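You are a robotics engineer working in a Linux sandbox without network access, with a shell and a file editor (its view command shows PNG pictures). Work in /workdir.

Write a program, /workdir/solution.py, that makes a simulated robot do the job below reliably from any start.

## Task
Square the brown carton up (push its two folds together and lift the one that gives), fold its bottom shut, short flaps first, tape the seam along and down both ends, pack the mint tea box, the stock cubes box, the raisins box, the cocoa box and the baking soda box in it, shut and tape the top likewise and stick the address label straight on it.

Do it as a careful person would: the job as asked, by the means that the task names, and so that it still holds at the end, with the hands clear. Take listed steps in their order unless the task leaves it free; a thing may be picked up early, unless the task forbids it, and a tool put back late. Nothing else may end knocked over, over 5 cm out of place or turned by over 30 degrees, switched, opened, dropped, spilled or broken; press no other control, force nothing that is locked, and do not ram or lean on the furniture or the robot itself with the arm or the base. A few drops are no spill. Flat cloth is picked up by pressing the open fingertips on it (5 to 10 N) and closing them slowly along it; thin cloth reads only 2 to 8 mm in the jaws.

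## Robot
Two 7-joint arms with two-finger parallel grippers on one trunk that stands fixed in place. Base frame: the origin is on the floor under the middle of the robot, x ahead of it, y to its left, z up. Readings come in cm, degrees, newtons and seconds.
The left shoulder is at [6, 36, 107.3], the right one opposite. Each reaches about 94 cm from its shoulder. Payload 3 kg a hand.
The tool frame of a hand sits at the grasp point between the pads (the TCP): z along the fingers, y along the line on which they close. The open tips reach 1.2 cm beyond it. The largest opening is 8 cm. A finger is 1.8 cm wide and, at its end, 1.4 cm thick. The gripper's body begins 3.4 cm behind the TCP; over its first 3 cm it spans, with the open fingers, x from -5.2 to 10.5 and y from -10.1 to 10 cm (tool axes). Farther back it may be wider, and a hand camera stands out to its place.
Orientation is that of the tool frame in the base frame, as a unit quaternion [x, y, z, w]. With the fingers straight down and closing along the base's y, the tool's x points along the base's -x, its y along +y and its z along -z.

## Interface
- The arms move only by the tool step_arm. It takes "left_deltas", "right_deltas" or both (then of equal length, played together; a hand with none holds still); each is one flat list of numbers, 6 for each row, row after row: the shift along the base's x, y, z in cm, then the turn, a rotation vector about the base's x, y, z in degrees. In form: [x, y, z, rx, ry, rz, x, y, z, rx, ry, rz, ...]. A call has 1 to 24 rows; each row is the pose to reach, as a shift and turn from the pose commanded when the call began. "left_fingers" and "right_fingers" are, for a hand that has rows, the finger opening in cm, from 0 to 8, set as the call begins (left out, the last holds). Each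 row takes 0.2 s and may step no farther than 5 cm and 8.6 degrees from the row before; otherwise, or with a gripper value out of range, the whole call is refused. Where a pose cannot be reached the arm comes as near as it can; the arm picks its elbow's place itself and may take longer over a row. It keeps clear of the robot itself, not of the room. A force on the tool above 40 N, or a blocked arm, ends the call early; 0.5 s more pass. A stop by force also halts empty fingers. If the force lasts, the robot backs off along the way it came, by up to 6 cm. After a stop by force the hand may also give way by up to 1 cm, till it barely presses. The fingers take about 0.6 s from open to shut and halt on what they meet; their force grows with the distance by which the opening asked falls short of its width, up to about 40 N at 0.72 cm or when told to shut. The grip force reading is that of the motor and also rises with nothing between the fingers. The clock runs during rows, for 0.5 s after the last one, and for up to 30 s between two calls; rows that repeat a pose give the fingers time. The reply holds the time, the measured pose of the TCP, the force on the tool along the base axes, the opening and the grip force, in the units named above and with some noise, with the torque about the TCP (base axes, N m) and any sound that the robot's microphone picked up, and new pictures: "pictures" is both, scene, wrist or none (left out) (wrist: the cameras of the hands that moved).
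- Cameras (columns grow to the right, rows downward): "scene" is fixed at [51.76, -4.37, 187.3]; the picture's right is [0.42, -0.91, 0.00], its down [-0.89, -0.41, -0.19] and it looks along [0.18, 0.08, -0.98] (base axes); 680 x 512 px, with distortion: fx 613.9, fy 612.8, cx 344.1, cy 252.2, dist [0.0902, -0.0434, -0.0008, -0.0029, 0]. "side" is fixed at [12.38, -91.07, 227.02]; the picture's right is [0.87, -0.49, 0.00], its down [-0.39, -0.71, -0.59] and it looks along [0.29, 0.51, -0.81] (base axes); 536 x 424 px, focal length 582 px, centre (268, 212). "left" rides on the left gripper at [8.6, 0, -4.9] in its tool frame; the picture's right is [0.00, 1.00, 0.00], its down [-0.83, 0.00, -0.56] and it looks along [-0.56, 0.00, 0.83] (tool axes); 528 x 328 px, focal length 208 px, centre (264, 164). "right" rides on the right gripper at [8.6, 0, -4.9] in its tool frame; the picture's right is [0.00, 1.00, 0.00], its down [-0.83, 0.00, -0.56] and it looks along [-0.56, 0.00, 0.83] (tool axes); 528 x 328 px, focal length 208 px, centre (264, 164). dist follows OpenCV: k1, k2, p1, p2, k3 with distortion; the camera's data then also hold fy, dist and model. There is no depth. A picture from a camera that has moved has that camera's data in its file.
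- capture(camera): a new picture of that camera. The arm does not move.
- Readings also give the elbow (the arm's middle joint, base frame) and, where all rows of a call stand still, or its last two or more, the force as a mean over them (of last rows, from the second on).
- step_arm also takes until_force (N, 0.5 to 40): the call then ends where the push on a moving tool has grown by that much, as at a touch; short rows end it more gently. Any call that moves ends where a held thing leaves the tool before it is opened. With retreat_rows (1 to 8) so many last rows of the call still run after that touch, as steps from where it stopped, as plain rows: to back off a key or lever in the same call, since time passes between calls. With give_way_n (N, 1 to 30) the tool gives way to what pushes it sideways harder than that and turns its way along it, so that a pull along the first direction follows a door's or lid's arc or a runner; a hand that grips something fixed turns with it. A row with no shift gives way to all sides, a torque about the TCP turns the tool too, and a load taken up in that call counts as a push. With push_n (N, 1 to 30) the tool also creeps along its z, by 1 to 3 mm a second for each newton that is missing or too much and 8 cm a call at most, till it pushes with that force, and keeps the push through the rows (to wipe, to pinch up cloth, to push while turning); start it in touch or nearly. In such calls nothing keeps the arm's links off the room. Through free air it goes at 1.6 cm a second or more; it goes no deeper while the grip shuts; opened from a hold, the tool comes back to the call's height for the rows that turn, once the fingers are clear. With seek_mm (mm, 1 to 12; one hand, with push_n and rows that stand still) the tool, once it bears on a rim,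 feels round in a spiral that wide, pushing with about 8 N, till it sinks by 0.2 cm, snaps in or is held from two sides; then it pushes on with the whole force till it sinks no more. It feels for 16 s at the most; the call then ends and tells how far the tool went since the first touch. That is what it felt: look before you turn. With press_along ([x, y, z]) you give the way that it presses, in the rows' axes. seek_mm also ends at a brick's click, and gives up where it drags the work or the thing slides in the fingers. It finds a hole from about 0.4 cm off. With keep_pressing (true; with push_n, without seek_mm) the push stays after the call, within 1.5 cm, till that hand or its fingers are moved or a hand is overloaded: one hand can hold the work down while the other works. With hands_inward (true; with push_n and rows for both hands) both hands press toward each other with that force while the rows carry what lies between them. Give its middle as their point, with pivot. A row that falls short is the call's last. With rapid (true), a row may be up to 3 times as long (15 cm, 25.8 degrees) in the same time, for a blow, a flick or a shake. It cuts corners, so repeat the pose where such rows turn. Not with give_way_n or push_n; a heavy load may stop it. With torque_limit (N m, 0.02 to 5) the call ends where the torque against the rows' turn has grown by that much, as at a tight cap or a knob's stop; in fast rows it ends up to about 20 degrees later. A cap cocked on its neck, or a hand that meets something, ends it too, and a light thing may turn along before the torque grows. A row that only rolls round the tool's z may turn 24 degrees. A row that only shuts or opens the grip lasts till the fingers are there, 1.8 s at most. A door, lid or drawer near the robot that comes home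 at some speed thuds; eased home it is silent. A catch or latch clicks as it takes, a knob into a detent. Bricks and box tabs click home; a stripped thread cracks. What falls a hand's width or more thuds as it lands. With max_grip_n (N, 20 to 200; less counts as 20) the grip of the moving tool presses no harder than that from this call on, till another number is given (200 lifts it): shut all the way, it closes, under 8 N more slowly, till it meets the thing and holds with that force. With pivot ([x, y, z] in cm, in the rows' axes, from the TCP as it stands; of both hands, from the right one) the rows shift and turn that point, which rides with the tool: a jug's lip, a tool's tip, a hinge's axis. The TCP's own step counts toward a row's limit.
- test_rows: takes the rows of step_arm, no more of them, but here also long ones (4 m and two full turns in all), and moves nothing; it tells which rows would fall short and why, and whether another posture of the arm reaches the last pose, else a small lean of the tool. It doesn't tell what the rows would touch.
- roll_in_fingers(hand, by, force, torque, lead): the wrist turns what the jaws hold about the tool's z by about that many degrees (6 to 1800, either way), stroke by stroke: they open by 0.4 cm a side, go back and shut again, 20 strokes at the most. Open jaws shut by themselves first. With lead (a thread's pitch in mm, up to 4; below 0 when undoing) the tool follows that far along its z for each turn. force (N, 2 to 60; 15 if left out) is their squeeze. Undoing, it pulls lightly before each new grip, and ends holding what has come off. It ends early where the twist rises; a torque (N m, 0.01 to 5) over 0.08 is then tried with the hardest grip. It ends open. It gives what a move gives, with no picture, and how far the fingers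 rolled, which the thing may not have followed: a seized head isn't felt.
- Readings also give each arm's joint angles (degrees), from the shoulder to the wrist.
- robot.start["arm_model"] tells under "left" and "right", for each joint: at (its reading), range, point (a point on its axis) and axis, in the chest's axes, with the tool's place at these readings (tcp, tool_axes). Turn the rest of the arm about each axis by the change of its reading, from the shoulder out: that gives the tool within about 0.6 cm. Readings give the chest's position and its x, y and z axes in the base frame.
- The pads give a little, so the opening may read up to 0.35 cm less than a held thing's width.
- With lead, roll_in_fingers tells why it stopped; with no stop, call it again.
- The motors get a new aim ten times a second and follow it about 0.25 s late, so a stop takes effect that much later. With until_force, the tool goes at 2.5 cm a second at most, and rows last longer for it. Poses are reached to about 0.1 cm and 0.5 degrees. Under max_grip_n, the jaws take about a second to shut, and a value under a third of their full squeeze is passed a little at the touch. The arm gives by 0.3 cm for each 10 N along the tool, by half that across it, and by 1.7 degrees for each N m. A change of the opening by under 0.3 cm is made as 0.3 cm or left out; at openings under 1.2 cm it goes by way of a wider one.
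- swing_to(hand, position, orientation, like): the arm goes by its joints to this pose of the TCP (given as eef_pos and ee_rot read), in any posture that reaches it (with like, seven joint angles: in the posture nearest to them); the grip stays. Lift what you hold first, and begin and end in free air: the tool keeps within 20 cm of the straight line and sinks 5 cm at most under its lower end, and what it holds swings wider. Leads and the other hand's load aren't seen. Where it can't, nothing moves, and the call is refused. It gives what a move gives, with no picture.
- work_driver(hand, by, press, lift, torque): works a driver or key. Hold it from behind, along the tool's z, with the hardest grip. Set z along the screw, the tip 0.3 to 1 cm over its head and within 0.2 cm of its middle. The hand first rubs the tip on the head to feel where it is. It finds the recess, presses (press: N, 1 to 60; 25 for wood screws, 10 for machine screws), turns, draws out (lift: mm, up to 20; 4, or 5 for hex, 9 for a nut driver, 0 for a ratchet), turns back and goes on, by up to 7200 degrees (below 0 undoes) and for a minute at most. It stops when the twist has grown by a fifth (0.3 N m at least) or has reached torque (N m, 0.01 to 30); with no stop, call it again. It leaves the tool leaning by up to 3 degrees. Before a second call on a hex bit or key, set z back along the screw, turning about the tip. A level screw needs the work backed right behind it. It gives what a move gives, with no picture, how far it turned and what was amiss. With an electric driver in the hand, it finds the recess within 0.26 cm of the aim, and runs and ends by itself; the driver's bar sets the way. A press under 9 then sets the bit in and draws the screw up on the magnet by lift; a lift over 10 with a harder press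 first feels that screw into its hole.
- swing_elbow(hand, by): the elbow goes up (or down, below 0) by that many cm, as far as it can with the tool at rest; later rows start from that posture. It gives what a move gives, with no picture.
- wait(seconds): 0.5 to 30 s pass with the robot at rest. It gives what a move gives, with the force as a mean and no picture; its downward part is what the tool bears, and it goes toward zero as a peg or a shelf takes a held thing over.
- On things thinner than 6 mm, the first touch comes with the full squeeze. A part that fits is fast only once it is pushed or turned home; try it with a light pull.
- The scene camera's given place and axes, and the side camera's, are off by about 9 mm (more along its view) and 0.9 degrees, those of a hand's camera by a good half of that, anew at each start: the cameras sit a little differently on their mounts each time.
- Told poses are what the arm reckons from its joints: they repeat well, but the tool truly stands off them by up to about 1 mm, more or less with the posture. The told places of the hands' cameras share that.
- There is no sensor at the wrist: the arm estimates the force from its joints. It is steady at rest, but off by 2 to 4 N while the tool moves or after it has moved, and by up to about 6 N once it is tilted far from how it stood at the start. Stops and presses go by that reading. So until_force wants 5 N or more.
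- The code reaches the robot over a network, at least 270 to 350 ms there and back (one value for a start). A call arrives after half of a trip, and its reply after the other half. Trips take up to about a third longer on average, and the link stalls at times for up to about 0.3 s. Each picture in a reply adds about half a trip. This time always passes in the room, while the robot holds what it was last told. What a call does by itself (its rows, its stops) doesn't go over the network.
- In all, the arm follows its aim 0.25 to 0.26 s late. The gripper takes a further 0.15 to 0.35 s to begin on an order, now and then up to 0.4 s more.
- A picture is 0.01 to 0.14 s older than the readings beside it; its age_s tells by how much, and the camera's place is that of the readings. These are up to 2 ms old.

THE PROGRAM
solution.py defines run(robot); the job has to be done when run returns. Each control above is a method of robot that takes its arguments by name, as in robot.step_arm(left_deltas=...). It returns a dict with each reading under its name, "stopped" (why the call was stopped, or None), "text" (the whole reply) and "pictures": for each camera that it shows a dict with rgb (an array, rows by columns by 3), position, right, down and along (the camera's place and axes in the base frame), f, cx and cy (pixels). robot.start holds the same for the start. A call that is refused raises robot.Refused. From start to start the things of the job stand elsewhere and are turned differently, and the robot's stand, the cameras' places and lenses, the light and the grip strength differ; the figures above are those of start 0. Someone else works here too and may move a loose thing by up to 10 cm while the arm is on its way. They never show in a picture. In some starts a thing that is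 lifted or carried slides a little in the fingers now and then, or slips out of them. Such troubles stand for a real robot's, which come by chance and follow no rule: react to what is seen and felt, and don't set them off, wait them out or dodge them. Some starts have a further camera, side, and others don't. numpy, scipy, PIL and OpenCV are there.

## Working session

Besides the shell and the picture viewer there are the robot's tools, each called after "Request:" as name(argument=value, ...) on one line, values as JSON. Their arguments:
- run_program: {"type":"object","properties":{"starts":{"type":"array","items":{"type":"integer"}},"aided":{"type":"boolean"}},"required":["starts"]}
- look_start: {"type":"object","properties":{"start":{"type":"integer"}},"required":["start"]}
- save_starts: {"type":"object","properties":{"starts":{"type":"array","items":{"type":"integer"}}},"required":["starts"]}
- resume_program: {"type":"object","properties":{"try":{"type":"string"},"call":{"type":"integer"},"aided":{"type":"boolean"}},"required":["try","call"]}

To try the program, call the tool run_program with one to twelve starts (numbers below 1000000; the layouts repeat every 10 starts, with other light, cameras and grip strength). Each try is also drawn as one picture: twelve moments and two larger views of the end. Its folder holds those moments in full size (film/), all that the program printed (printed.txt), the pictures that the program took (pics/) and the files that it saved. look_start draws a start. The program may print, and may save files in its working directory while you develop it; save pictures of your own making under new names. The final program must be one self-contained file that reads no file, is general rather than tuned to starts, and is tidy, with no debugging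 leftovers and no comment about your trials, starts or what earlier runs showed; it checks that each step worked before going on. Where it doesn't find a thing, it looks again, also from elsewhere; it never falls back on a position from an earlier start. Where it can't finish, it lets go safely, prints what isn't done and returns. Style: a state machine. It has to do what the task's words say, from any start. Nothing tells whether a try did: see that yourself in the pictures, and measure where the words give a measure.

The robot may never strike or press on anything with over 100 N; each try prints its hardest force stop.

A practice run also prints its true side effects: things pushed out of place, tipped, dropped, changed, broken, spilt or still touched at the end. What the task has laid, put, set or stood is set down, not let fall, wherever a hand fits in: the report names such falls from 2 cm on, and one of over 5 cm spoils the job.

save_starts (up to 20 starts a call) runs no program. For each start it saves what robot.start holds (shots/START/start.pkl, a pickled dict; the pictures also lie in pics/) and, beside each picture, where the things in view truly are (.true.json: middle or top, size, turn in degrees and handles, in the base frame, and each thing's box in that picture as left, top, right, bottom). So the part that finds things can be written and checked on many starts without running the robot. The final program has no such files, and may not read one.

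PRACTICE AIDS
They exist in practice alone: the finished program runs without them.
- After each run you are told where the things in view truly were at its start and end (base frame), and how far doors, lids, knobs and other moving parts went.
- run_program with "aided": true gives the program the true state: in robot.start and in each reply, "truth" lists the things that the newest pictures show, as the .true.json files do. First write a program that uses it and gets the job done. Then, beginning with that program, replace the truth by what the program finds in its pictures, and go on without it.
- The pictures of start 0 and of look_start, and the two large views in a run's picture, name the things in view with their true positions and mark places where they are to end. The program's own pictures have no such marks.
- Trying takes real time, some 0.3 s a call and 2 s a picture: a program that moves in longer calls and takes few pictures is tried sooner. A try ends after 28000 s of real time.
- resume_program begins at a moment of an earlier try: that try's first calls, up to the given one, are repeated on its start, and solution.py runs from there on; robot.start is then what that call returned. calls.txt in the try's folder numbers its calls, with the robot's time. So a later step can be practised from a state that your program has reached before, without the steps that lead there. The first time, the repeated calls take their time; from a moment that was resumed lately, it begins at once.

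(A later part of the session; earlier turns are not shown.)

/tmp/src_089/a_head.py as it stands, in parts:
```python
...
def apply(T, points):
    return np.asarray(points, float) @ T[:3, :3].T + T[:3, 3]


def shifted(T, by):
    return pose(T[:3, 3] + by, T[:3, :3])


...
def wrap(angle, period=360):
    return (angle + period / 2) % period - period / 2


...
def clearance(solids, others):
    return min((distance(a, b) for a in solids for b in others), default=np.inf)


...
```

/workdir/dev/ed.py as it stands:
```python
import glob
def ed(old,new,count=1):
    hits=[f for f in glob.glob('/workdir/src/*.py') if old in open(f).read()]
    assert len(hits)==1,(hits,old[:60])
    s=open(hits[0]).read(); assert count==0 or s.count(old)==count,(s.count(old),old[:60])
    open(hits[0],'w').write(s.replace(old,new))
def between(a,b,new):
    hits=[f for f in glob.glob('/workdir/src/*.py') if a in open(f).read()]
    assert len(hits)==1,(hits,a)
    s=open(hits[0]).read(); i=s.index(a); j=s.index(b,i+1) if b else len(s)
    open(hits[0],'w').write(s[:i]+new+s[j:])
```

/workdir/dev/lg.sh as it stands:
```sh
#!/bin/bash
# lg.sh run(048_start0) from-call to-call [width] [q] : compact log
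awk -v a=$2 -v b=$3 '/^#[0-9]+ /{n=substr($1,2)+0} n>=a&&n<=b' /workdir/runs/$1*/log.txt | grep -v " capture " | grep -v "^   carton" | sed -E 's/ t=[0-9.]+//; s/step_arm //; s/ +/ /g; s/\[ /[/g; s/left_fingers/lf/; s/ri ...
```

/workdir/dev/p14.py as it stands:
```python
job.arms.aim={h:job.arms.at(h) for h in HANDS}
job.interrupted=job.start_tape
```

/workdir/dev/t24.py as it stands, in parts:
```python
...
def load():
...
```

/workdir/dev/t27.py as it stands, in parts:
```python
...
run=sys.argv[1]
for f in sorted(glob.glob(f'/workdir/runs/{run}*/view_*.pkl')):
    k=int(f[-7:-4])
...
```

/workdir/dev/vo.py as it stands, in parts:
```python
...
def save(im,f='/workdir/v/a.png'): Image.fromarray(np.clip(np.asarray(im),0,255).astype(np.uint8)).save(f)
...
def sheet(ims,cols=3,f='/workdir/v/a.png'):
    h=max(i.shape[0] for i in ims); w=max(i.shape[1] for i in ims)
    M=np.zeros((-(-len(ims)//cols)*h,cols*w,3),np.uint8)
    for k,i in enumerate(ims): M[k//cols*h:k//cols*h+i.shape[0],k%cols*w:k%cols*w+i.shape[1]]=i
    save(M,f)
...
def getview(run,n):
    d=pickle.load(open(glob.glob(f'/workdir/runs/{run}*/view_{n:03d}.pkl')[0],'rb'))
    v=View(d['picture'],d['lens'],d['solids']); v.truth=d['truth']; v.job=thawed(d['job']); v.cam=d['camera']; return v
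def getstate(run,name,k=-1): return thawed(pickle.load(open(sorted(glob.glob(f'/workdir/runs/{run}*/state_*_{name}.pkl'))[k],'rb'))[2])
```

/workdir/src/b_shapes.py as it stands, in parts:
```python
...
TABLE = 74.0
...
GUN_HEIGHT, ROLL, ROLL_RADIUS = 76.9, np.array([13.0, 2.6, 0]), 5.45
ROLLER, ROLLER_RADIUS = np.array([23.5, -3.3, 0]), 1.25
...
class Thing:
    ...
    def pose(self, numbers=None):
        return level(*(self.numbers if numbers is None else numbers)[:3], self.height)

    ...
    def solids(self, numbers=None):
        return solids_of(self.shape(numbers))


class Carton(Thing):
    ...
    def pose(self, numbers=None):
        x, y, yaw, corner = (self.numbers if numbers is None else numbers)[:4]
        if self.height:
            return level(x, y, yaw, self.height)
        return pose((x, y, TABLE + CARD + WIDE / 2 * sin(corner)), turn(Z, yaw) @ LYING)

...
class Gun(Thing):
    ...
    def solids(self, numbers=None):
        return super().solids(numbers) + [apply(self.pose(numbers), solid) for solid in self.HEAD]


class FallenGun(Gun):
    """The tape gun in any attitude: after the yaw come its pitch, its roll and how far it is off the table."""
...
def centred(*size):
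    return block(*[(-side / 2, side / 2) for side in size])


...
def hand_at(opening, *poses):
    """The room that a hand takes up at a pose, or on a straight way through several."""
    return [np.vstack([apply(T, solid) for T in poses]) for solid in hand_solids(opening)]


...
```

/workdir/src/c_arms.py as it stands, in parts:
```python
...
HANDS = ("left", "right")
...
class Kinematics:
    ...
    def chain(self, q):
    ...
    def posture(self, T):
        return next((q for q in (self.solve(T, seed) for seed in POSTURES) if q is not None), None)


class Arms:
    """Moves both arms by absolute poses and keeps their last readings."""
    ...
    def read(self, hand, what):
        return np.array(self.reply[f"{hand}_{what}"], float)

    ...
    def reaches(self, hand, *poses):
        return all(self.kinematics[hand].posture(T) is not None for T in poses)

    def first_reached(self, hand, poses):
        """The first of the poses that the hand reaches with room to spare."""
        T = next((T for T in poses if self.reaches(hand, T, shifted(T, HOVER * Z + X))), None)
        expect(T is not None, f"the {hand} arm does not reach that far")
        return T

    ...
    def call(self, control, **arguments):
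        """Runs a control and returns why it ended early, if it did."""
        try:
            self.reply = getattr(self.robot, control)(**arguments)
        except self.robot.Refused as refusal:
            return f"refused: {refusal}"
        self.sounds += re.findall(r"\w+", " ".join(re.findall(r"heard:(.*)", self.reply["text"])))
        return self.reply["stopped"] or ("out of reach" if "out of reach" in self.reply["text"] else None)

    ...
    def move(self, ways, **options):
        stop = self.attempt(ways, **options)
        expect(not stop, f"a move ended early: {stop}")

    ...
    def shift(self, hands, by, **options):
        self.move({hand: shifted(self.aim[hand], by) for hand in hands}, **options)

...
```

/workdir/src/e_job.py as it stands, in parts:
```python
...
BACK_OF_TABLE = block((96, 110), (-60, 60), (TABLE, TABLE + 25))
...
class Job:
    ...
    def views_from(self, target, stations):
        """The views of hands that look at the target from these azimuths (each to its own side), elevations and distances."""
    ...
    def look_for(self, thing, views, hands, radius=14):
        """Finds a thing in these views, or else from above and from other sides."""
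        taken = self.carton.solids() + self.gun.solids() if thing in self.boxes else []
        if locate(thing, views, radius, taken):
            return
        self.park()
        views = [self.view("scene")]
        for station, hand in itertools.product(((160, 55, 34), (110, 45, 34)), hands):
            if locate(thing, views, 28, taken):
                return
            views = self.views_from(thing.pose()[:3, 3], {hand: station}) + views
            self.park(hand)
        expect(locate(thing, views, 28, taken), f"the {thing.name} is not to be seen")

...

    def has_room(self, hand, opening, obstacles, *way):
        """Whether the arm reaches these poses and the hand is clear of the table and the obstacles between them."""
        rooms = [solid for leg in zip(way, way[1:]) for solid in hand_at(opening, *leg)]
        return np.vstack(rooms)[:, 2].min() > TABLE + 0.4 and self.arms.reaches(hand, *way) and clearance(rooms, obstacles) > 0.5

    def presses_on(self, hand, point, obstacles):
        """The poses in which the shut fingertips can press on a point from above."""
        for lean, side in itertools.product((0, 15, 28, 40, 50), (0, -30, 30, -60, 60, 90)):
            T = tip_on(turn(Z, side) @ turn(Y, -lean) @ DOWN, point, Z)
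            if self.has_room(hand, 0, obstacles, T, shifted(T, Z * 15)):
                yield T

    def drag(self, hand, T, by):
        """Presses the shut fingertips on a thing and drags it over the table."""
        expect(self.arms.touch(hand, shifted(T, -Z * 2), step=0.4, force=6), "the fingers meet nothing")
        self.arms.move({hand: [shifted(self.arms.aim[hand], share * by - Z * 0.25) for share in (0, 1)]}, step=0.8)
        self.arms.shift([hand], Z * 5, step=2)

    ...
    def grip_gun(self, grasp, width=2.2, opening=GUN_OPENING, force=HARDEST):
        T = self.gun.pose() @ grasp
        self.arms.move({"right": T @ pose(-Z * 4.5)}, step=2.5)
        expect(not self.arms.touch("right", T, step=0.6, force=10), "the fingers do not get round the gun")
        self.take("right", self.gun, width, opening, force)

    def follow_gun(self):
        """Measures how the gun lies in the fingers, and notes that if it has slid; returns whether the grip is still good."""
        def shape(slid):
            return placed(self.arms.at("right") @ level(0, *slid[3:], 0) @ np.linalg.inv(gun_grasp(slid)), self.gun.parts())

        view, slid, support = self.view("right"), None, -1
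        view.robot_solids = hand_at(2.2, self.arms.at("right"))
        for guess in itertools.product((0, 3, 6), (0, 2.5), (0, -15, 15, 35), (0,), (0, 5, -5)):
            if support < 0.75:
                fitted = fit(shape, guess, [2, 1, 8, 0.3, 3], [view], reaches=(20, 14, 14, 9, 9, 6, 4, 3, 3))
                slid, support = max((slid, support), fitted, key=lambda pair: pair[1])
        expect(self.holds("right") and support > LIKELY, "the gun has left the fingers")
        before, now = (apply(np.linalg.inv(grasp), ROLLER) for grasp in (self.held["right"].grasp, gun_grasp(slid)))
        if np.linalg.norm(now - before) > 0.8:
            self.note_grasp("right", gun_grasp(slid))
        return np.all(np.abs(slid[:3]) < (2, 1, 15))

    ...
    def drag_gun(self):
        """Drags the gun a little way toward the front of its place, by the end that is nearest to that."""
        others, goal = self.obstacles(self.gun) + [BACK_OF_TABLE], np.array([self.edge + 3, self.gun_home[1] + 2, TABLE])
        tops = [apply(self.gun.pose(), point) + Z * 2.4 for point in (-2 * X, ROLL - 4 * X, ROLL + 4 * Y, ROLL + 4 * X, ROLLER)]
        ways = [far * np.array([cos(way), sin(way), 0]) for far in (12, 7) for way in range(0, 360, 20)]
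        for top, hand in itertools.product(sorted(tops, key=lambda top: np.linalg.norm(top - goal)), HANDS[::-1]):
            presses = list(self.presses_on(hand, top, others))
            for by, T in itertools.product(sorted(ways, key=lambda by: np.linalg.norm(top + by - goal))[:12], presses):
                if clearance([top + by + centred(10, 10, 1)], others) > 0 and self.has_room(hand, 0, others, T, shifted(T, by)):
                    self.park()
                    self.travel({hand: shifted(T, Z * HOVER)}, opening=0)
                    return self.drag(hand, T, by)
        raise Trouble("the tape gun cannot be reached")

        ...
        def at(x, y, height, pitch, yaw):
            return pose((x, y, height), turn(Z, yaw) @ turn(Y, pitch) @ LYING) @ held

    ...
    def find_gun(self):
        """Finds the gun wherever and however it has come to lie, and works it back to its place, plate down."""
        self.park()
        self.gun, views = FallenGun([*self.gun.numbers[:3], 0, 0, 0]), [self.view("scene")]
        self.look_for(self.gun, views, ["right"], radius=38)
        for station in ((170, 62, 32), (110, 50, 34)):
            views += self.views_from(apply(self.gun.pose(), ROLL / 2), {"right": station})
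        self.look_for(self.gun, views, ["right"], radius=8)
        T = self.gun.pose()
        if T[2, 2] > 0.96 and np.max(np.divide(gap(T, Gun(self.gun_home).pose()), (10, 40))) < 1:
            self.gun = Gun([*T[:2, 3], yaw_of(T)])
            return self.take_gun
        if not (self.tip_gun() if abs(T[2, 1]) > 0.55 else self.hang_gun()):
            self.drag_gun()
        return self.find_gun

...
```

Request:
resume_program(try="runs/089_start30", call=104)

```text
start 30: the program ran to its end; ended at 620 s after 103 calls; force stops 0; side effects: none; picture: runs/093_start30/film.png
truly, at the start (base frame, cm): brown carton middle [72.5, 9.3, 74.2], turned -103.0 degrees; mint tea box middle [76.3, 29.6, 76.0], turned 160.0 degrees; brown carton inside top [68.2, 10.3, 81.8], turned -103.0 degrees; stock cubes box middle [65.1, 37.7, 75.3], turned 131.0 degrees; raisins box middle [93.8, 38.0, 75.6], turned -46.0 degrees; cocoa box middle [76.9, 38.8, 76.0], turned 24.0 degrees; baking soda box middle [88.9, 29.0, 75.5], turned 17.0 degrees; address label middle [62.3, -39.7, 81.5], turned -101.0 degrees; brown carton back bottom flap middle [60.5, -3.4, 75.1], turned to 0.0 degrees (shut 90.0, open 0.0); brown carton back wall middle [69.1, -5.4, 75.1], turned to 178.0 degrees (shut 90.0, open 0.0); brown carton front bottom flap middle [63.8, 11.2, 74.2], turned to 0.0 degrees (shut 90.0, open 0.0); brown carton back top flap middle [77.8, -7.3, 75.1], turned to 0.0 degrees (shut 90.0, open 0.0); brown carton left bottom flap middle [65.0, 14.6, 74.8], turned to 0.0 degrees (shut 90.0, open 0.0); label feeder middle [64.9, -40.1, 77.7], turned -101.0 degrees; green tape gun middle [80.2, -22.5, 76.9], turned -4.0 degrees; brown carton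 left wall middle [73.3, 12.7, 74.8], turned to 2.0 degrees (shut 90.0, open 0.0)
truly, at the end (base frame, cm): brown carton middle [64.4, 13.2, 86.6], turned -178.0 degrees; mint tea box middle [82.5, 32.1, 76.0], turned 46.0 degrees; brown carton inside top [64.6, 5.6, 91.1], turned -178.0 degrees; stock cubes box middle [65.1, 37.7, 75.3], turned 131.0 degrees; raisins box middle [93.8, 38.0, 75.6], turned -46.0 degrees; cocoa box middle [76.9, 38.8, 76.0], turned 24.0 degrees; baking soda box middle [88.9, 29.0, 75.5], turned 17.0 degrees; address label middle [62.3, -39.7, 81.5], turned -101.0 degrees; brown carton right bottom flap middle [56.9, 5.2, 91.1], turned to 93.4 degrees (shut 90.0, open 0.0); brown carton right wall middle [53.1, 5.2, 86.6], turned to 87.4 degrees (shut 90.0, open 0.0); brown carton front bottom flap middle [64.5, 10.3, 94.1], turned to 50.9 degrees (shut 90.0, open 0.0); label feeder middle [64.9, -40.1, 77.7], turned -101.0 degrees; brown carton right top flap middle [53.1, 5.2, 78.2], turned to -0.0 degrees (shut 90.0, open 0.0)
truly, parts that move: brown carton back bottom flap turns from 90 (shut) to 0 (open) degrees: 0 at the start, 0 to 50.8 on the way, 50.7 at the end; brown carton back wall turns from 90 (shut) to 0 (open) degrees: 178 at the start, 92.6 to 178 on the way, 92.6 at the end; brown carton front bottom flap turns from 90 (shut) to 0 (open) degrees: 0 at the start, 0 to 51 on the way, 50.9 at the end; brown carton back top flap turns from 90 (shut) to 0 (open) degrees: 0 at the start, -1 to 0 on the way, -1 at the end; brown carton left bottom flap turns from 90 (shut) to 0 (open) degrees: 0 at the start, 0 to 93 on the way, 92.9 at the end; brown carton left wall turns from 90 (shut) to 0 (open) degrees: 2 at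 the start, 2 to 87.4 on the way, 87.4 at the end; brown carton left top flap turns from 90 (shut) to 0 (open) degrees: -0 at the start, -0 to -0 on the way, -0 at the end; brown carton right bottom flap turns from 90 (shut) to 0 (open) degrees: 93.5 at the start, 93.4 to 93.5 on the way, 93.4 at the end
find_gun: the tape gun cannot be reached
find_gun: the tape gun cannot be reached
find_gun: the tape gun cannot be reached
find_gun: the tape gun cannot be reached
find_gun: the fingers meet nothing
Not done: tape its bottom; pack the boxes; fold its top shut; tape its top; stick the label on
```

```bash
cd /workdir/dev; cat > fg.sh <<'E'
#!/bin/bash
# fg.sh run : per find_gun visit, the best fit and the touches
python3 - "$1" <<'P'
import sys,glob,re
best=None;n=0
for l in open(glob.glob(f'/workdir/runs/{sys.argv[1]}*/log.txt')[0]):
    m=re.match(r'\s+fit tape gun (\d) views .*-> (\[.*\]) ([\d.]+)',l)
    if m:
        if m[1]!='1' and (best is None or float(m[3])>best[1]): best=(re.sub(' +',' ',m[2]),float(m[3]))
        continue
    if l.startswith('    fit') or l.startswith('   carton'): continue
    if best: print('   gun',*best); best=None
    if l.startswith(('==','!!','>>')): print(l.strip(),'@',n)
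    m=re.match(r'#(\d+)',l)
    if m:
        n=m[1]
        if 'stopped' in l or 'REFUSED' in l or 'out of reach' in l or 'heard' in l:
            print('   #'+n,*re.findall(r'p=\[[^\]]*\] F=\[[^\]]*\]',re.sub(' +',' ',l))[-1:],l[l.rfind(']')+1:].strip()[:70])
P
E
chmod +x fg.sh; ./fg.sh 093_start30
```

```text
== recover @ 0
== find_gun @ 104
   gun [ 94.4 4.4 630.2 -2.8 178.8 0.3] 0.67
   #113 p=[88.1 -8.6 80.7] F=[-0.1 0. 0.7] the right forearm leant on something, up to 34 N ; hardest press of ba
== find_gun @ 115
   gun [ 91.4 3.4 999.8 -3.5 180.5 0.5] 0.7
   #125 p=[ 87. -10.8 80.9] F=[-1.2 -0.8 -1.1] hardest press of base, trunk or arm so far: 32 N ; stopped in row 23 (
== find_gun @ 127
   gun [ 87.5 1.4 1355.4 -3.2 178.2 0.3] 0.67
   #140 p=[ 82.1 -12.1 80.6] F=[-1.7 0.4 2.1] hardest press of base, trunk or arm so far: 32 N ; stopped in row 23 (
== find_gun @ 142
   gun [ 98.9 6.2 1710.7 -5.3 300.1 -1. ] 0.41
!! the tape gun cannot be reached @ 148
== recover @ 148
== find_gun @ 153
   gun [ 96.1 4.1 2084.7 17.7 301.9 -0.9] 0.41
!! the tape gun cannot be reached @ 159
== recover @ 159
== find_gun @ 164
   gun [ 99.9 6.3 2426.2 -14.1 301.1 -0.9] 0.4
!! the tape gun cannot be reached @ 170
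== recover @ 170
== find_gun @ 176
   gun [ 95.3 2.9 2809.8 24. 303.5 -0.9] 0.41
!! the tape gun cannot be reached @ 182
== recover @ 182
== find_gun @ 187
   gun [ 99.4 6.3 3148.7 -6.1 299.9 -1.1] 0.4
!! the fingers meet nothing @ 200
```

```bash
cd /workdir/dev; ./lg.sh 093_start30 111 115 330 q | grep -v fit;  ./lg.sh 093_start30 123 127 300 q| grep -v fit; ./lg.sh 093_start30 138 142 300 q| grep -v fit; ls ../runs/093_start30/view_1[1-4]*; python3 - <<'E'
exec(open('/workdir/dev/vo.py').read())
ims=[]
for f in sorted(glob.glob('/workdir/runs/093_start30/view_1[0-4]*.pkl')):
    v=getview('093_start30',int(f[-7:-4]))
    if v.cam=='scene': ims.append(cv2.resize(v.rgb[60:340,230:600],None,fx=0.8,fy=0.8))
sheet(ims[1:],4)
E
```

```text
#111 |l p=[36.0 34.0 106.] F=[1.1 0.4 0.8] q=[4, -46, 0, 161, 0, 65, 4] |r p=[35.9 -34.0 106.0] F=[-0.3 0.9 -1.2] q=[-6, -47, 9, 161, 8, 66, -3] 
#112 rf=0.0 |r p=[88.1 -8.6 89.3] F=[-0.6 0.5 -0.4] q=[13, 63, 11, 55, -28, 38, 35] 
#113 until_force=6 |r p=[88.1 -8.6 80.7] F=[-0.1 0.0 0.7] q=[15, 74, 9, 48, -28, 34, 35] the right forearm leant on something, up to 34 N ; hardest press of base, trunk or arm so far: 32 N ; stopped in row 24 TOUCH
#114 |r p=[82.1 -19.0 80.3] F=[-0.2 1.6 -0.7] q=[7, 54, 5, 86, -33, 15, 39] hardest press of base, trunk or arm so far: 32 N
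#115 |r p=[82.1 -19.0 85.3] F=[-0.8 0.3 -0.5] q=[6, 48, 7, 89, -32, 18, 37] hardest press of base, trunk or arm so far: 32 N
== find_gun
#123 swing_to hand=right |r p=[36.0 -34.0 106.] F=[0.0 0.6 0.0] q=[2, -46, 2, 161, 2, 66, 2] hardest press of base, trunk or arm so far: 32 N
#124 rf=0.0 |r p=[87.0 -10.8 89.1] F=[-0.9 -1.6 -2.3] q=[9, 58, 8, 67, 59, 34, -93] hardest press of base, trunk or arm so far: 32 N
#125 until_force=6 |r p=[87.0 -10.8 80.9] F=[-1.2 -0.8 -1.1] q=[8, 68, 11, 60, 59, 31, -97] hardest press of base, trunk or arm so far: 32 N ; stopped in row 23 TOUCH
#126 |r p=[75.7 -14.9 80.6] F=[0.5 -0.1 -2.3] q=[-5, 50, 24, 96, 77, 21, -124] hardest press of base, trunk or arm so far: 32 N
#127 |r p=[75.7 -14.9 85.6] F=[-1.1 -0.3 -2.2] q=[-5, 43, 23, 99, 74, 23, -118] hardest press of base, trunk or arm so far: 32 N
== find_gun
#138 swing_to hand=right |r p=[82.1 -20.2 105.2] F=[-1.5 -0.3 0.5] q=[8, 53, 9, 40, -7, 87, -76] hardest press of base, trunk or arm so far: 32 N
#139 |r p=[82.1 -12.2 89.0] F=[-0.4 -0.5 0.2] q=[16, 63, 3, 45, -3, 72, -72] hardest press of base, trunk or arm so far: 32 N
#140 until_force=6 |r p=[82.1 -12.1 80.6] F=[-1.7 0.4 2.1] q=[16, 72, 3, 42, -3, 66, -72] hardest press of base, trunk or arm so far: 32 N ; stopped in row 23 TOUCH
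#141 |r p=[70.8 -16.2 80.5] F=[1.8 1.0 1.1] q=[13, 43, 4, 96, -4, 41, -71] hardest press of base, trunk or arm so far: 32 N
#142 |r p=[70.8 -16.3 85.3] F=[-0.3 -0.2 -2.7] q=[13, 38, 5, 97, -4, 46, -71] hardest press of base, trunk or arm so far: 32 N
== find_gun
../runs/093_start30/view_110.pkl
../runs/093_start30/view_117.pkl
../runs/093_start30/view_119.pkl
../runs/093_start30/view_121.pkl
../runs/093_start30/view_129.pkl
../runs/093_start30/view_131.pkl
../runs/093_start30/view_133.pkl
../runs/093_start30/view_144.pkl
../runs/093_start30/view_146.pkl
../runs/093_start30/view_148.pkl
```

View /workdir/v/a.png

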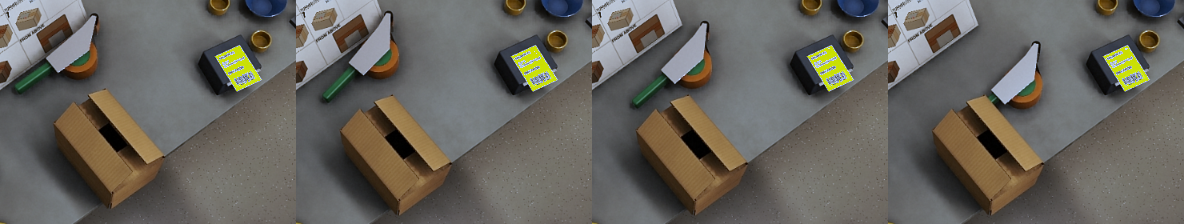

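```bash
cd /workdir/dev; python3 - <<'E'
from ed import *
between('''    def has_room(''','''    def presses_on(''','''    def has_room(self, hand, opening, obstacles, *way):
        """Whether the arm reaches these poses, and it and the hand are clear of the table and the obstacles on the way."""
        rooms = [solid for leg in zip(way, way[1:]) for solid in hand_at(opening, *leg)]
        return (np.vstack(rooms)[:, 2].min() > TABLE + 0.4 and self.arms.reaches(hand, *way)
                and clearance(rooms + [self.arms.forearm(hand, T) for T in way], obstacles) > 0.5)

''')
ed('''    def first_reached(''','''    def forearm(self, hand, T):
        """The room that the forearm is likely to take up with the hand at a pose that it reaches."""
        kinematics = self.kinematics[hand]
        joints = kinematics.chain(np.radians(kinematics.posture(T)))[1]
        return np.vstack([centred(11, 11, 11) + joints[k] for k in (3, 5)])

    def first_reached(''')
between('''        self.arms.move({hand: [shifted(self.arms.aim[hand], share * by - Z * 0.25)''','''    # Boxes''','''        self.arms.move({hand: self.arms.aim[hand]}, hold=4, push_n=12, press_along=[0, 0, -1], keep_pressing=True)
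        self.arms.shift([hand], by, step=0.8, push_n=12, press_along=[0, 0, -1])
        self.arms.shift([hand], Z * 6, step=2)
        self.arms.aim[hand] = self.arms.at(hand)

''')
ed('''        tops = [apply(self.gun.pose(), point) + Z * 2.4 for point in (-2 * X, ROLL - 4 * X, ROLL + 4 * Y, ROLL + 4 * X, ROLLER)]
''','''        ends, middles = (sorted(apply(self.gun.pose(), points) + Z * 2.4, key=lambda top: np.linalg.norm(top - goal))
                         for points in ([-2 * X, ROLLER - X + Y / 2], [ROLL, ROLL + 4 * Y, ROLL + 4 * X]))
''')
ed('''itertools.product(sorted(tops, key=lambda top: np.linalg.norm(top - goal)), HANDS[::-1]):''','''itertools.product(ends[:1] + middles + ends[1:], HANDS[::-1]):''')
ed('''                    return self.drag(hand, T, by)
''','''                    self.gun.numbers[:2] += by[:2] / 2
                    return self.drag(hand, T, by)
''')
between('''        self.gun, views = FallenGun(''','''        T = self.gun.pose()
        if T[2, 2]''','''        self.gun, views = FallenGun([*self.gun.numbers[:2], wrap(self.gun.numbers[2]), 0, 0, 0]), [self.view("scene")]
        for station in ((170, 62, 36), (100, 48, 36)):
            views += self.views_from(np.array([80, self.spot[1] - 14, TABLE]), {"right": station})
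        for view in views:
            view.robot_solids += self.carton.solids()
        self.look_for(self.gun, views, ["right"], radius=38)
''')
ed('''        taken = self.carton.solids() + self.gun.solids() if thing in self.boxes else []
''','''        taken = self.carton.solids() + self.gun.solids() if thing in self.boxes else [BACK_OF_TABLE]
''')
ed('robot_solids','in_front',0) if False else None
E
sed -i 's/robot_solids/masked/g' ../src/*.py; sed -i 's/robot_solids/masked/g' *.py; grep -n "masked" ../src/*.py | cut -c1-140; ./build.py resume=089_start30:98 patch=@p14.py start=recover stop=start_tape
```

```text
../src/d_vision.py:28:    def __init__(self, picture, lens, masked):
../src/d_vision.py:30:        self.lens, self.masked = lens, masked
../src/d_vision.py:64:        mask = 1 - cv2.dilate(self.paint(self.masked), np.ones((13, 13)))
../src/e_job.py:390:        view.masked = hand_at(2.2, self.arms.at("right"))
../src/e_job.py:707:            view.masked += self.carton.solids()
/workdir/runs/089_start30/state_098_tape.pkl
```

Request:
resume_program(try="runs/089_start30", call=104)

```text
start 30: the program ran to its end; ended at 1214 s after 294 calls; force stops 1, the hardest at 40 N; side effects: none; picture: runs/094_start30/film.png
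truly, at the start (base frame, cm): brown carton middle [72.5, 9.3, 74.2], turned -103.0 degrees; mint tea box middle [76.3, 29.6, 76.0], turned 160.0 degrees; brown carton inside top [68.2, 10.3, 81.8], turned -103.0 degrees; stock cubes box middle [65.1, 37.7, 75.3], turned 131.0 degrees; raisins box middle [93.8, 38.0, 75.6], turned -46.0 degrees; cocoa box middle [76.9, 38.8, 76.0], turned 24.0 degrees; baking soda box middle [88.9, 29.0, 75.5], turned 17.0 degrees; address label middle [62.3, -39.7, 81.5], turned -101.0 degrees; brown carton back bottom flap middle [60.5, -3.4, 75.1], turned to 0.0 degrees (shut 90.0, open 0.0); brown carton back wall middle [69.1, -5.4, 75.1], turned to 178.0 degrees (shut 90.0, open 0.0); brown carton front bottom flap middle [63.8, 11.2, 74.2], turned to 0.0 degrees (shut 90.0, open 0.0); brown carton back top flap middle [77.8, -7.3, 75.1], turned to 0.0 degrees (shut 90.0, open 0.0); brown carton left bottom flap middle [65.0, 14.6, 74.8], turned to 0.0 degrees (shut 90.0, open 0.0); label feeder middle [64.9, -40.1, 77.7], turned -101.0 degrees; green tape gun middle [80.2, -22.5, 76.9], turned -4.0 degrees; brown carton left wall middle [73.3, 12.7, 74.8], turned to 2.0 degrees (shut 90.0, open 0.0)
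truly, at the end (base frame, cm): brown carton middle [60.9, 14.6, 86.6], turned 174.0 degrees; mint tea box middle [82.5, 32.1, 76.0], turned 46.0 degrees; brown carton inside top [60.2, 7.0, 91.1], turned 174.0 degrees; stock cubes box middle [65.1, 37.7, 75.3], turned 131.0 degrees; raisins box middle [93.8, 38.0, 75.6], turned -46.0 degrees; cocoa box middle [76.9, 38.8, 76.0], turned 24.0 degrees; baking soda box middle [88.9, 29.0, 75.5], turned 17.0 degrees; address label middle [62.3, -39.7, 81.5], turned -101.0 degrees; brown carton right bottom flap middle [52.5, 7.6, 91.1], turned to 93.5 degrees (shut 90.0, open 0.0); brown carton right wall middle [48.7, 8.2, 86.6], turned to 87.4 degrees (shut 90.0, open 0.0); brown carton front bottom flap middle [60.6, 11.7, 94.1], turned to 50.8 degrees (shut 90.0, open 0.0); brown carton right top flap middle [48.7, 8.2, 78.2], turned to -0.0 degrees (shut 90.0, open 0.0); brown carton back bottom flap middle [59.0, 2.4, 94.1], turned to 50.6 degrees (shut 90.0, open 0.0); label feeder middle [64.9, -40.1, 77.7], turned -101.0 degrees; brown carton front top flap middle [60.9, 14.5, 77.8], turned to 1.4 degrees (shut 90.0, open 0.0); brown carton left bottom flap middle [67.2, 6.4, 91.1], turned to 93.0 degrees (shut 90.0, open 0.0)
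truly, parts that move: brown carton back bottom flap turns from 90 (shut) to 0 (open) degrees: 0 at the start, 0 to 50.8 on the way, 50.6 at the end; brown carton back wall turns from 90 (shut) to 0 (open) degrees: 178 at the start, 92.6 to 178 on the way, 92.6 at the end; brown carton front bottom flap turns from 90 (shut) to 0 (open) degrees: 0 at the start, 0 to 51 on the way, 50.8 at the end; brown carton back top flap turns from 90 (shut) to 0 (open) degrees: 0 at the start, -0.7 to 0 on the way, -0.7 at the end; brown carton left bottom flap turns from 90 (shut) to 0 (open) degrees: 0 at the start, 0 to 93 on the way, 93 at the end; brown carton left wall turns from 90 (shut) to 0 (open) degrees: 2 at the start, 2 to 87.4 on the way, 87.4 at the end; brown carton left top flap turns from 90 (shut) to 0 (open) degrees: -0 at the start, -0 to 0.5 on the way, 0.5 at the end; brown carton right bottom flap turns from 90 (shut) to 0 (open) degrees: 93.5 at the start, 93.5 to 93.5 on the way, 93.5 at the end
find_gun: the tape gun is not to be seen
find_gun: the fingers meet nothing
find_gun: the fingers meet nothing
find_gun: the tape gun is not to be seen
find_gun: a move ended early: stopped in row 22 (right hand): the force on the tool passed its limit at 40 N (the readings are from after the stop); the commanded pose is now the measured one
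Not done: tape its bottom; pack the boxes; fold its top shut; tape its top; stick the label on
```

```bash
cd /workdir/dev; cat > sc.py <<'E'
exec(open('/workdir/dev/vo.py').read())
run=sys.argv[1]; a,b=map(int,sys.argv[2].split('-')); k=float(sys.argv[3]) if len(sys.argv)>3 else 0.7
ims=[]
for f in sorted(glob.glob(f'/workdir/runs/{run}*/view_*.pkl')):
    n=int(f[f.rfind('_')+1:-4])
    if a<=n<=b and pickle.load(open(f,'rb'))['camera']=='scene':
        im=cv2.resize(np.clip(getview(run,n).rgb[60:380,230:620],0,255).astype(np.uint8),None,fx=k,fy=k,interpolation=cv2.INTER_AREA)
        cv2.putText(im,str(n),(3,im.shape[0]-5),0,0.5,(255,255,0),1); ims.append(im)
sheet(ims,int(sys.argv[4]) if len(sys.argv)>4 else 5)
E
./fg.sh 094_start30; python3 sc.py 094_start30 100-400 0.6 5
```

```text
== recover @ 0
== find_gun @ 104
   gun [ 94.3 4.3 271. -2.6 178.5 0.1] 0.64
   #113 p=[88.3 -8.8 80.8] F=[-0.8 -1. -0.4] the right forearm leant on something, up to 32 N ; hardest press of ba
== find_gun @ 116
   gun [ 87.8 -4.5 278.3 -2.3 174.6 -0.4] 0.66
   #126 p=[ 83.2 -18.3 80.7] F=[-0.1 -0.9 -0.6] hardest press of base, trunk or arm so far: 32 N ; stopped in row 23 (
== find_gun @ 129
   gun [ 77.6 -4.2 274.8 -2.9 180.2 0.2] 0.57
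   #138 p=[ 82.5 -26.5 80.9] F=[-0.4 0.8 0.6] hardest press of base, trunk or arm so far: 32 N ; stopped in row 23 (
== find_gun @ 141
   gun [ 89.5 1.8 47.5 22.5 240.3 -0.7] 0.2
   gun [ 77.6 -1.9 216.3 -2.3 3.4 -0.5] 0.32
   gun [ 76.2 -0.8 223.5 -4.5 0.3 -0.4] 0.34
!! the tape gun is not to be seen @ 156
== recover @ 156
== find_gun @ 161
   gun [ 75.8 -0.3 249.7 -2.8 178.7 0.1] 0.63
!! the fingers meet nothing @ 171
== recover @ 171
== find_gun @ 176
   gun [ 74.4 0.3 -126.4 -3. -0.3 -0.3] 0.59
!! the fingers meet nothing @ 187
== recover @ 187
== find_gun @ 192
   gun [ 75.8 -0.4 -110.4 -2.7 178.8 0.1] 0.62
   #201 p=[ 70.6 -22.4 80.9] F=[0.4 0.3 0.5] hardest press of base, trunk or arm so far: 32 N ; stopped in row 22 (
== find_gun @ 204
   gun [ 90.7 1.9 50.7 20.6 240.1 -1.1] 0.21
   gun [ 72.2 -4.4 223.8 -5.7 181. -0.3] 0.38
   gun [ 72.1 -4.2 224.6 -3.4 179.4 0.2] 0.46
   #222 p=[ 58.1 -22. 80.9] F=[-1.2 -0.7 2.2] hardest press of base, trunk or arm so far: 32 N ; stopped in row 23 (
== find_gun @ 225
   gun [ 78.3 -1. -133.4 -2.7 176.4 -0.1] 0.66
   #234 p=[ 64.8 -19.2 80.9] F=[ 0.3 -1.1 0.4] hardest press of base, trunk or arm so far: 32 N ; stopped in row 22 (
== find_gun @ 237
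   gun [ 73.4 -4.5 221.1 -3.1 178.4 0.1] 0.61
   #247 p=[ 58.4 -21.4 80.9] F=[-0.9 -0.1 0.4] hardest press of base, trunk or arm so far: 32 N ; stopped in row 23 (
== find_gun @ 250
   gun [ 80. -4. -137.4 -3.2 179.3 0.3] 0.63
   #259 p=[ 65.4 -21.2 80.9] F=[-0.5 -0.8 0.4] hardest press of base, trunk or arm so far: 32 N ; stopped in row 23 (
== find_gun @ 262
   gun [ 76.7 -7.7 208.3 -2.9 177.8 -0. ] 0.65
   #272 p=[ 58.4 -20.9 80.9] F=[-0.7 0.2 0.4] hardest press of base, trunk or arm so far: 32 N ; stopped in row 23 (
== find_gun @ 275
   gun [ 76.1 -2.7 -125.1 -3. 181.4 0.2] 0.66
   #284 p=[ 65.5 -22.8 80.9] F=[-0.5 -1.7 -0.6] hardest press of base, trunk or arm so far: 32 N ; stopped in row 23 (
== find_gun @ 287
   gun [ 71.8 -1.6 -131.5 -5.4 179. -0.2] 0.47
   #297 p=[ 59.2 -20.3 80.9] F=[-0.4 -1. 1.3] hardest press of base, trunk or arm so far: 32 N ; stopped in row 24 (
== find_gun @ 300
   gun [ 73.4 -8.4 226.8 -2.4 176.7 -0.1] 0.66
   #309 p=[ 60.2 -26.9 80.9] F=[ 0.2 -0.6 -0.2] hardest press of base, trunk or arm so far: 32 N ; stopped in row 22 (
== find_gun @ 312
   gun [ 71.7 -0. -148.3 -2.2 -9. -0. ] 0.38
   gun [ 62.8 -4.7 41.7 4.1 -16.1 0.1] 0.2
   gun [ 90.9 0.8 -47.6 10.4 -14. -0.4] 0.25
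!! the tape gun is not to be seen @ 327
== recover @ 327
== find_gun @ 332
   gun [ 72.9 -1.6 -134.5 -3. 176.7 0. ] 0.61
   #341 p=[ 59.2 -19.6 80.9] F=[ 1.6 -0.2 0.1] hardest press of base, trunk or arm so far: 32 N ; stopped in row 22 (
== find_gun @ 344
   gun [ 74.2 -8.4 224.6 -2.8 178.2 0.1] 0.67
   #354 p=[ 60.3 -26.2 80.9] F=[-0.5 -1.7 1.4] hardest press of base, trunk or arm so far: 32 N ; stopped in row 23 (
== find_gun @ 357
   gun [ 73.8 -1.8 -137.2 -2.7 174.8 -0.2] 0.66
   #366 p=[ 59.2 -19.1 80.9] F=[-0.1 -0.3 0.6] hardest press of base, trunk or arm so far: 32 N ; stopped in row 22 (
== find_gun @ 369
   gun [ 75.1 -8.5 -137.2 -2.7 176.4 -0.2] 0.7
   #379 p=[ 60.4 -25.8 80.9] F=[-1.3 -1.5 0.6] hardest press of base, trunk or arm so far: 32 N ; stopped in row 22 (
== find_gun @ 382
   gun [ 74.7 -1.9 -138.9 -2.8 174. -0.3] 0.66
   #391 p=[ 59.5 -18.8 80.9] F=[-1.3 -0.4 0.4] hardest press of base, trunk or arm so far: 32 N ; stops so far: 1, th
!! a move ended early: stopped in row 22 (right hand): the force on the tool passed its limit at 40 N (the readings are from after the stop); the commanded pose is now the measured one @ 391
```

View /workdir/v/a.png

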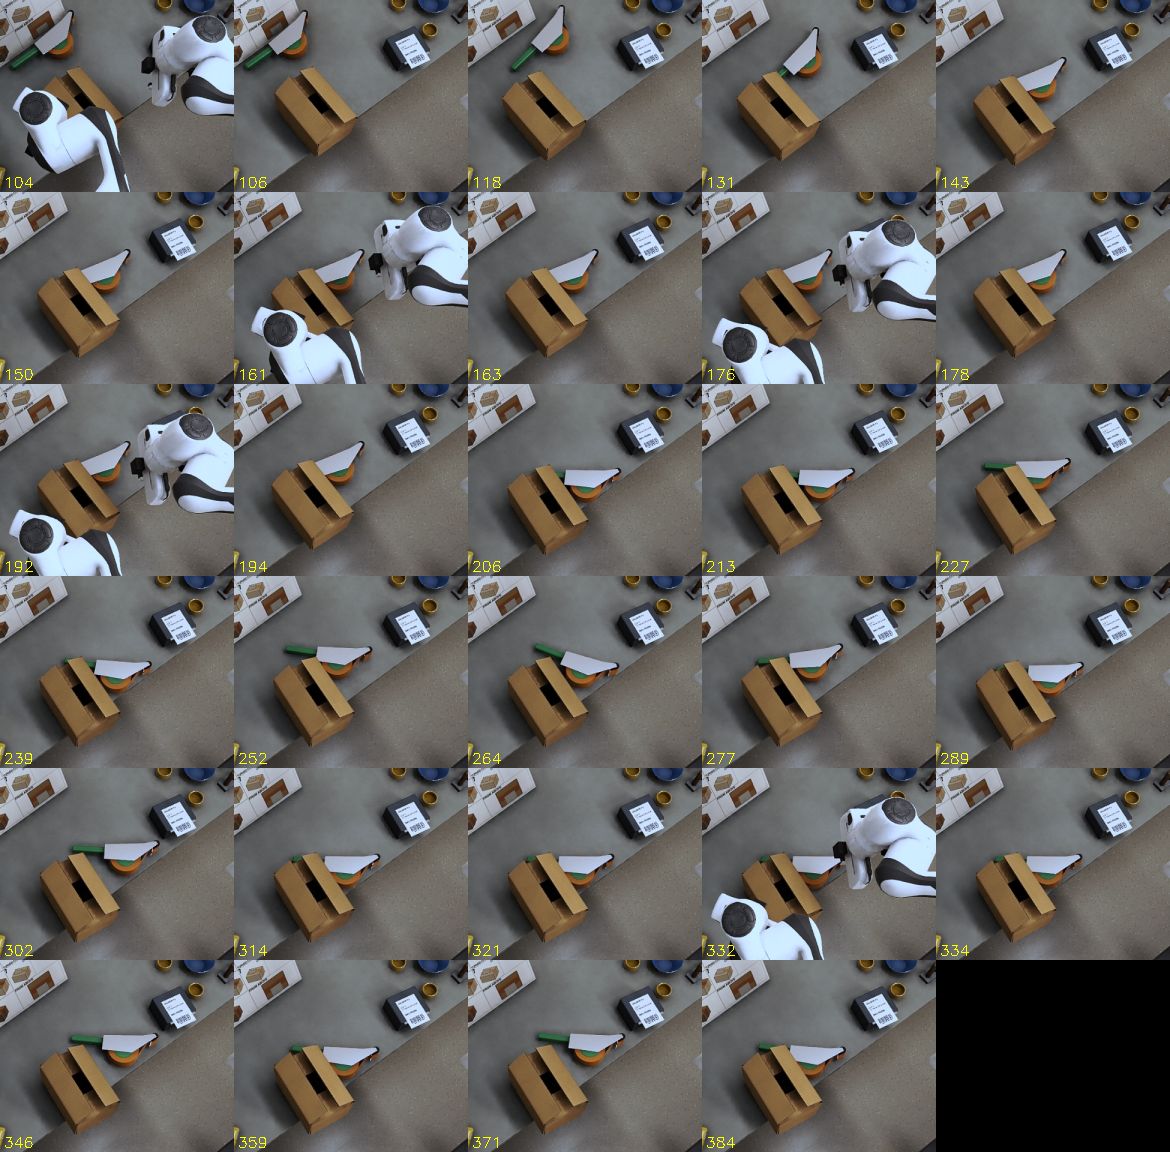

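```bash
cd /workdir/dev; grep "^#113" ../runs/094_start30/log.txt | cut -c1-260; cat > t30.py <<'E'
exec(open('/workdir/dev/vo.py').read())
st=pickle.load(open('/workdir/shots/0/start.pkl','rb'))
class R: start=st
A=Arms(R); K=A.kinematics['right']
J=getstate('094_start30','find_gun',0)
T,P,_=K.chain(np.radians([15,74,9,48,-28,34,35])); print(T[:3],P[[3,4,5,6]],J.carton.numbers)
print('seg',clearance([P[[3,5]]],J.carton.solids()),'wrist',clearance([P[[5,6]]],J.carton.solids()), 'hand',clearance(hand_at(0,T),J.carton.solids()))
q=K.posture(T); P2=K.chain(np.radians(q))[1]; print(q,P2[[3,5]],clearance([P2[[3,5]]],J.carton.solids()))
E
python3 t30.py
```

```text
#113 step_arm until_force=6 t=289.0 |r n=24 p=[88.3 -8.8 80.8] F=[-0.8 -1.  -0.4] M=[0.37, -0.13, -0.05] o=0.0 q=[12, 75, 14, 46, -35, 36, 37] the right forearm leant on something, up to 32 N ; hardest press of base, trunk or arm so far: 32 N ; stopped in row 
[[-0.89 -0.01  0.46 87.77]
 [-0.01  1.    0.01 -8.02]
 [-0.46  0.   -0.89 80.09]] [[ 37.18 -26.32 108.15]
 [ 71.84 -13.3   95.07]
 [ 71.84 -13.3   95.07]
 [ 83.14  -8.12  88.95]] [64.25  2.83  0.34 86.72 52.75 91.02 51.02 83.  ]
seg 8.976895387872734 wrist 6.337226098810554 hand 0.6170503123117164
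[ 25.77  73.88 -11.76  49.24   0.89  31.65  23.87] [[ 36.09 -23.35 108.29]
 [ 71.08 -11.82  94.69]] 7.466898783134347
```

```bash
cd /workdir/dev; cat >> t30.py <<'E'
print(K.chain(np.radians([15,74,9,48,-28,34,35]))[2][5], A.kinematics['left'].chain(np.radians([15,74,9,48,-28,34,35]))[2][5])
E
python3 t30.py | tail -1; python3 - <<'E'
exec(open('/workdir/dev/vo.py').read())
v=getview('094_start30',104); save(np.clip(v.rgb,0,255))
E
```

```text
[-0.52  0.82 -0.26] [0.52 0.82 0.26]
```

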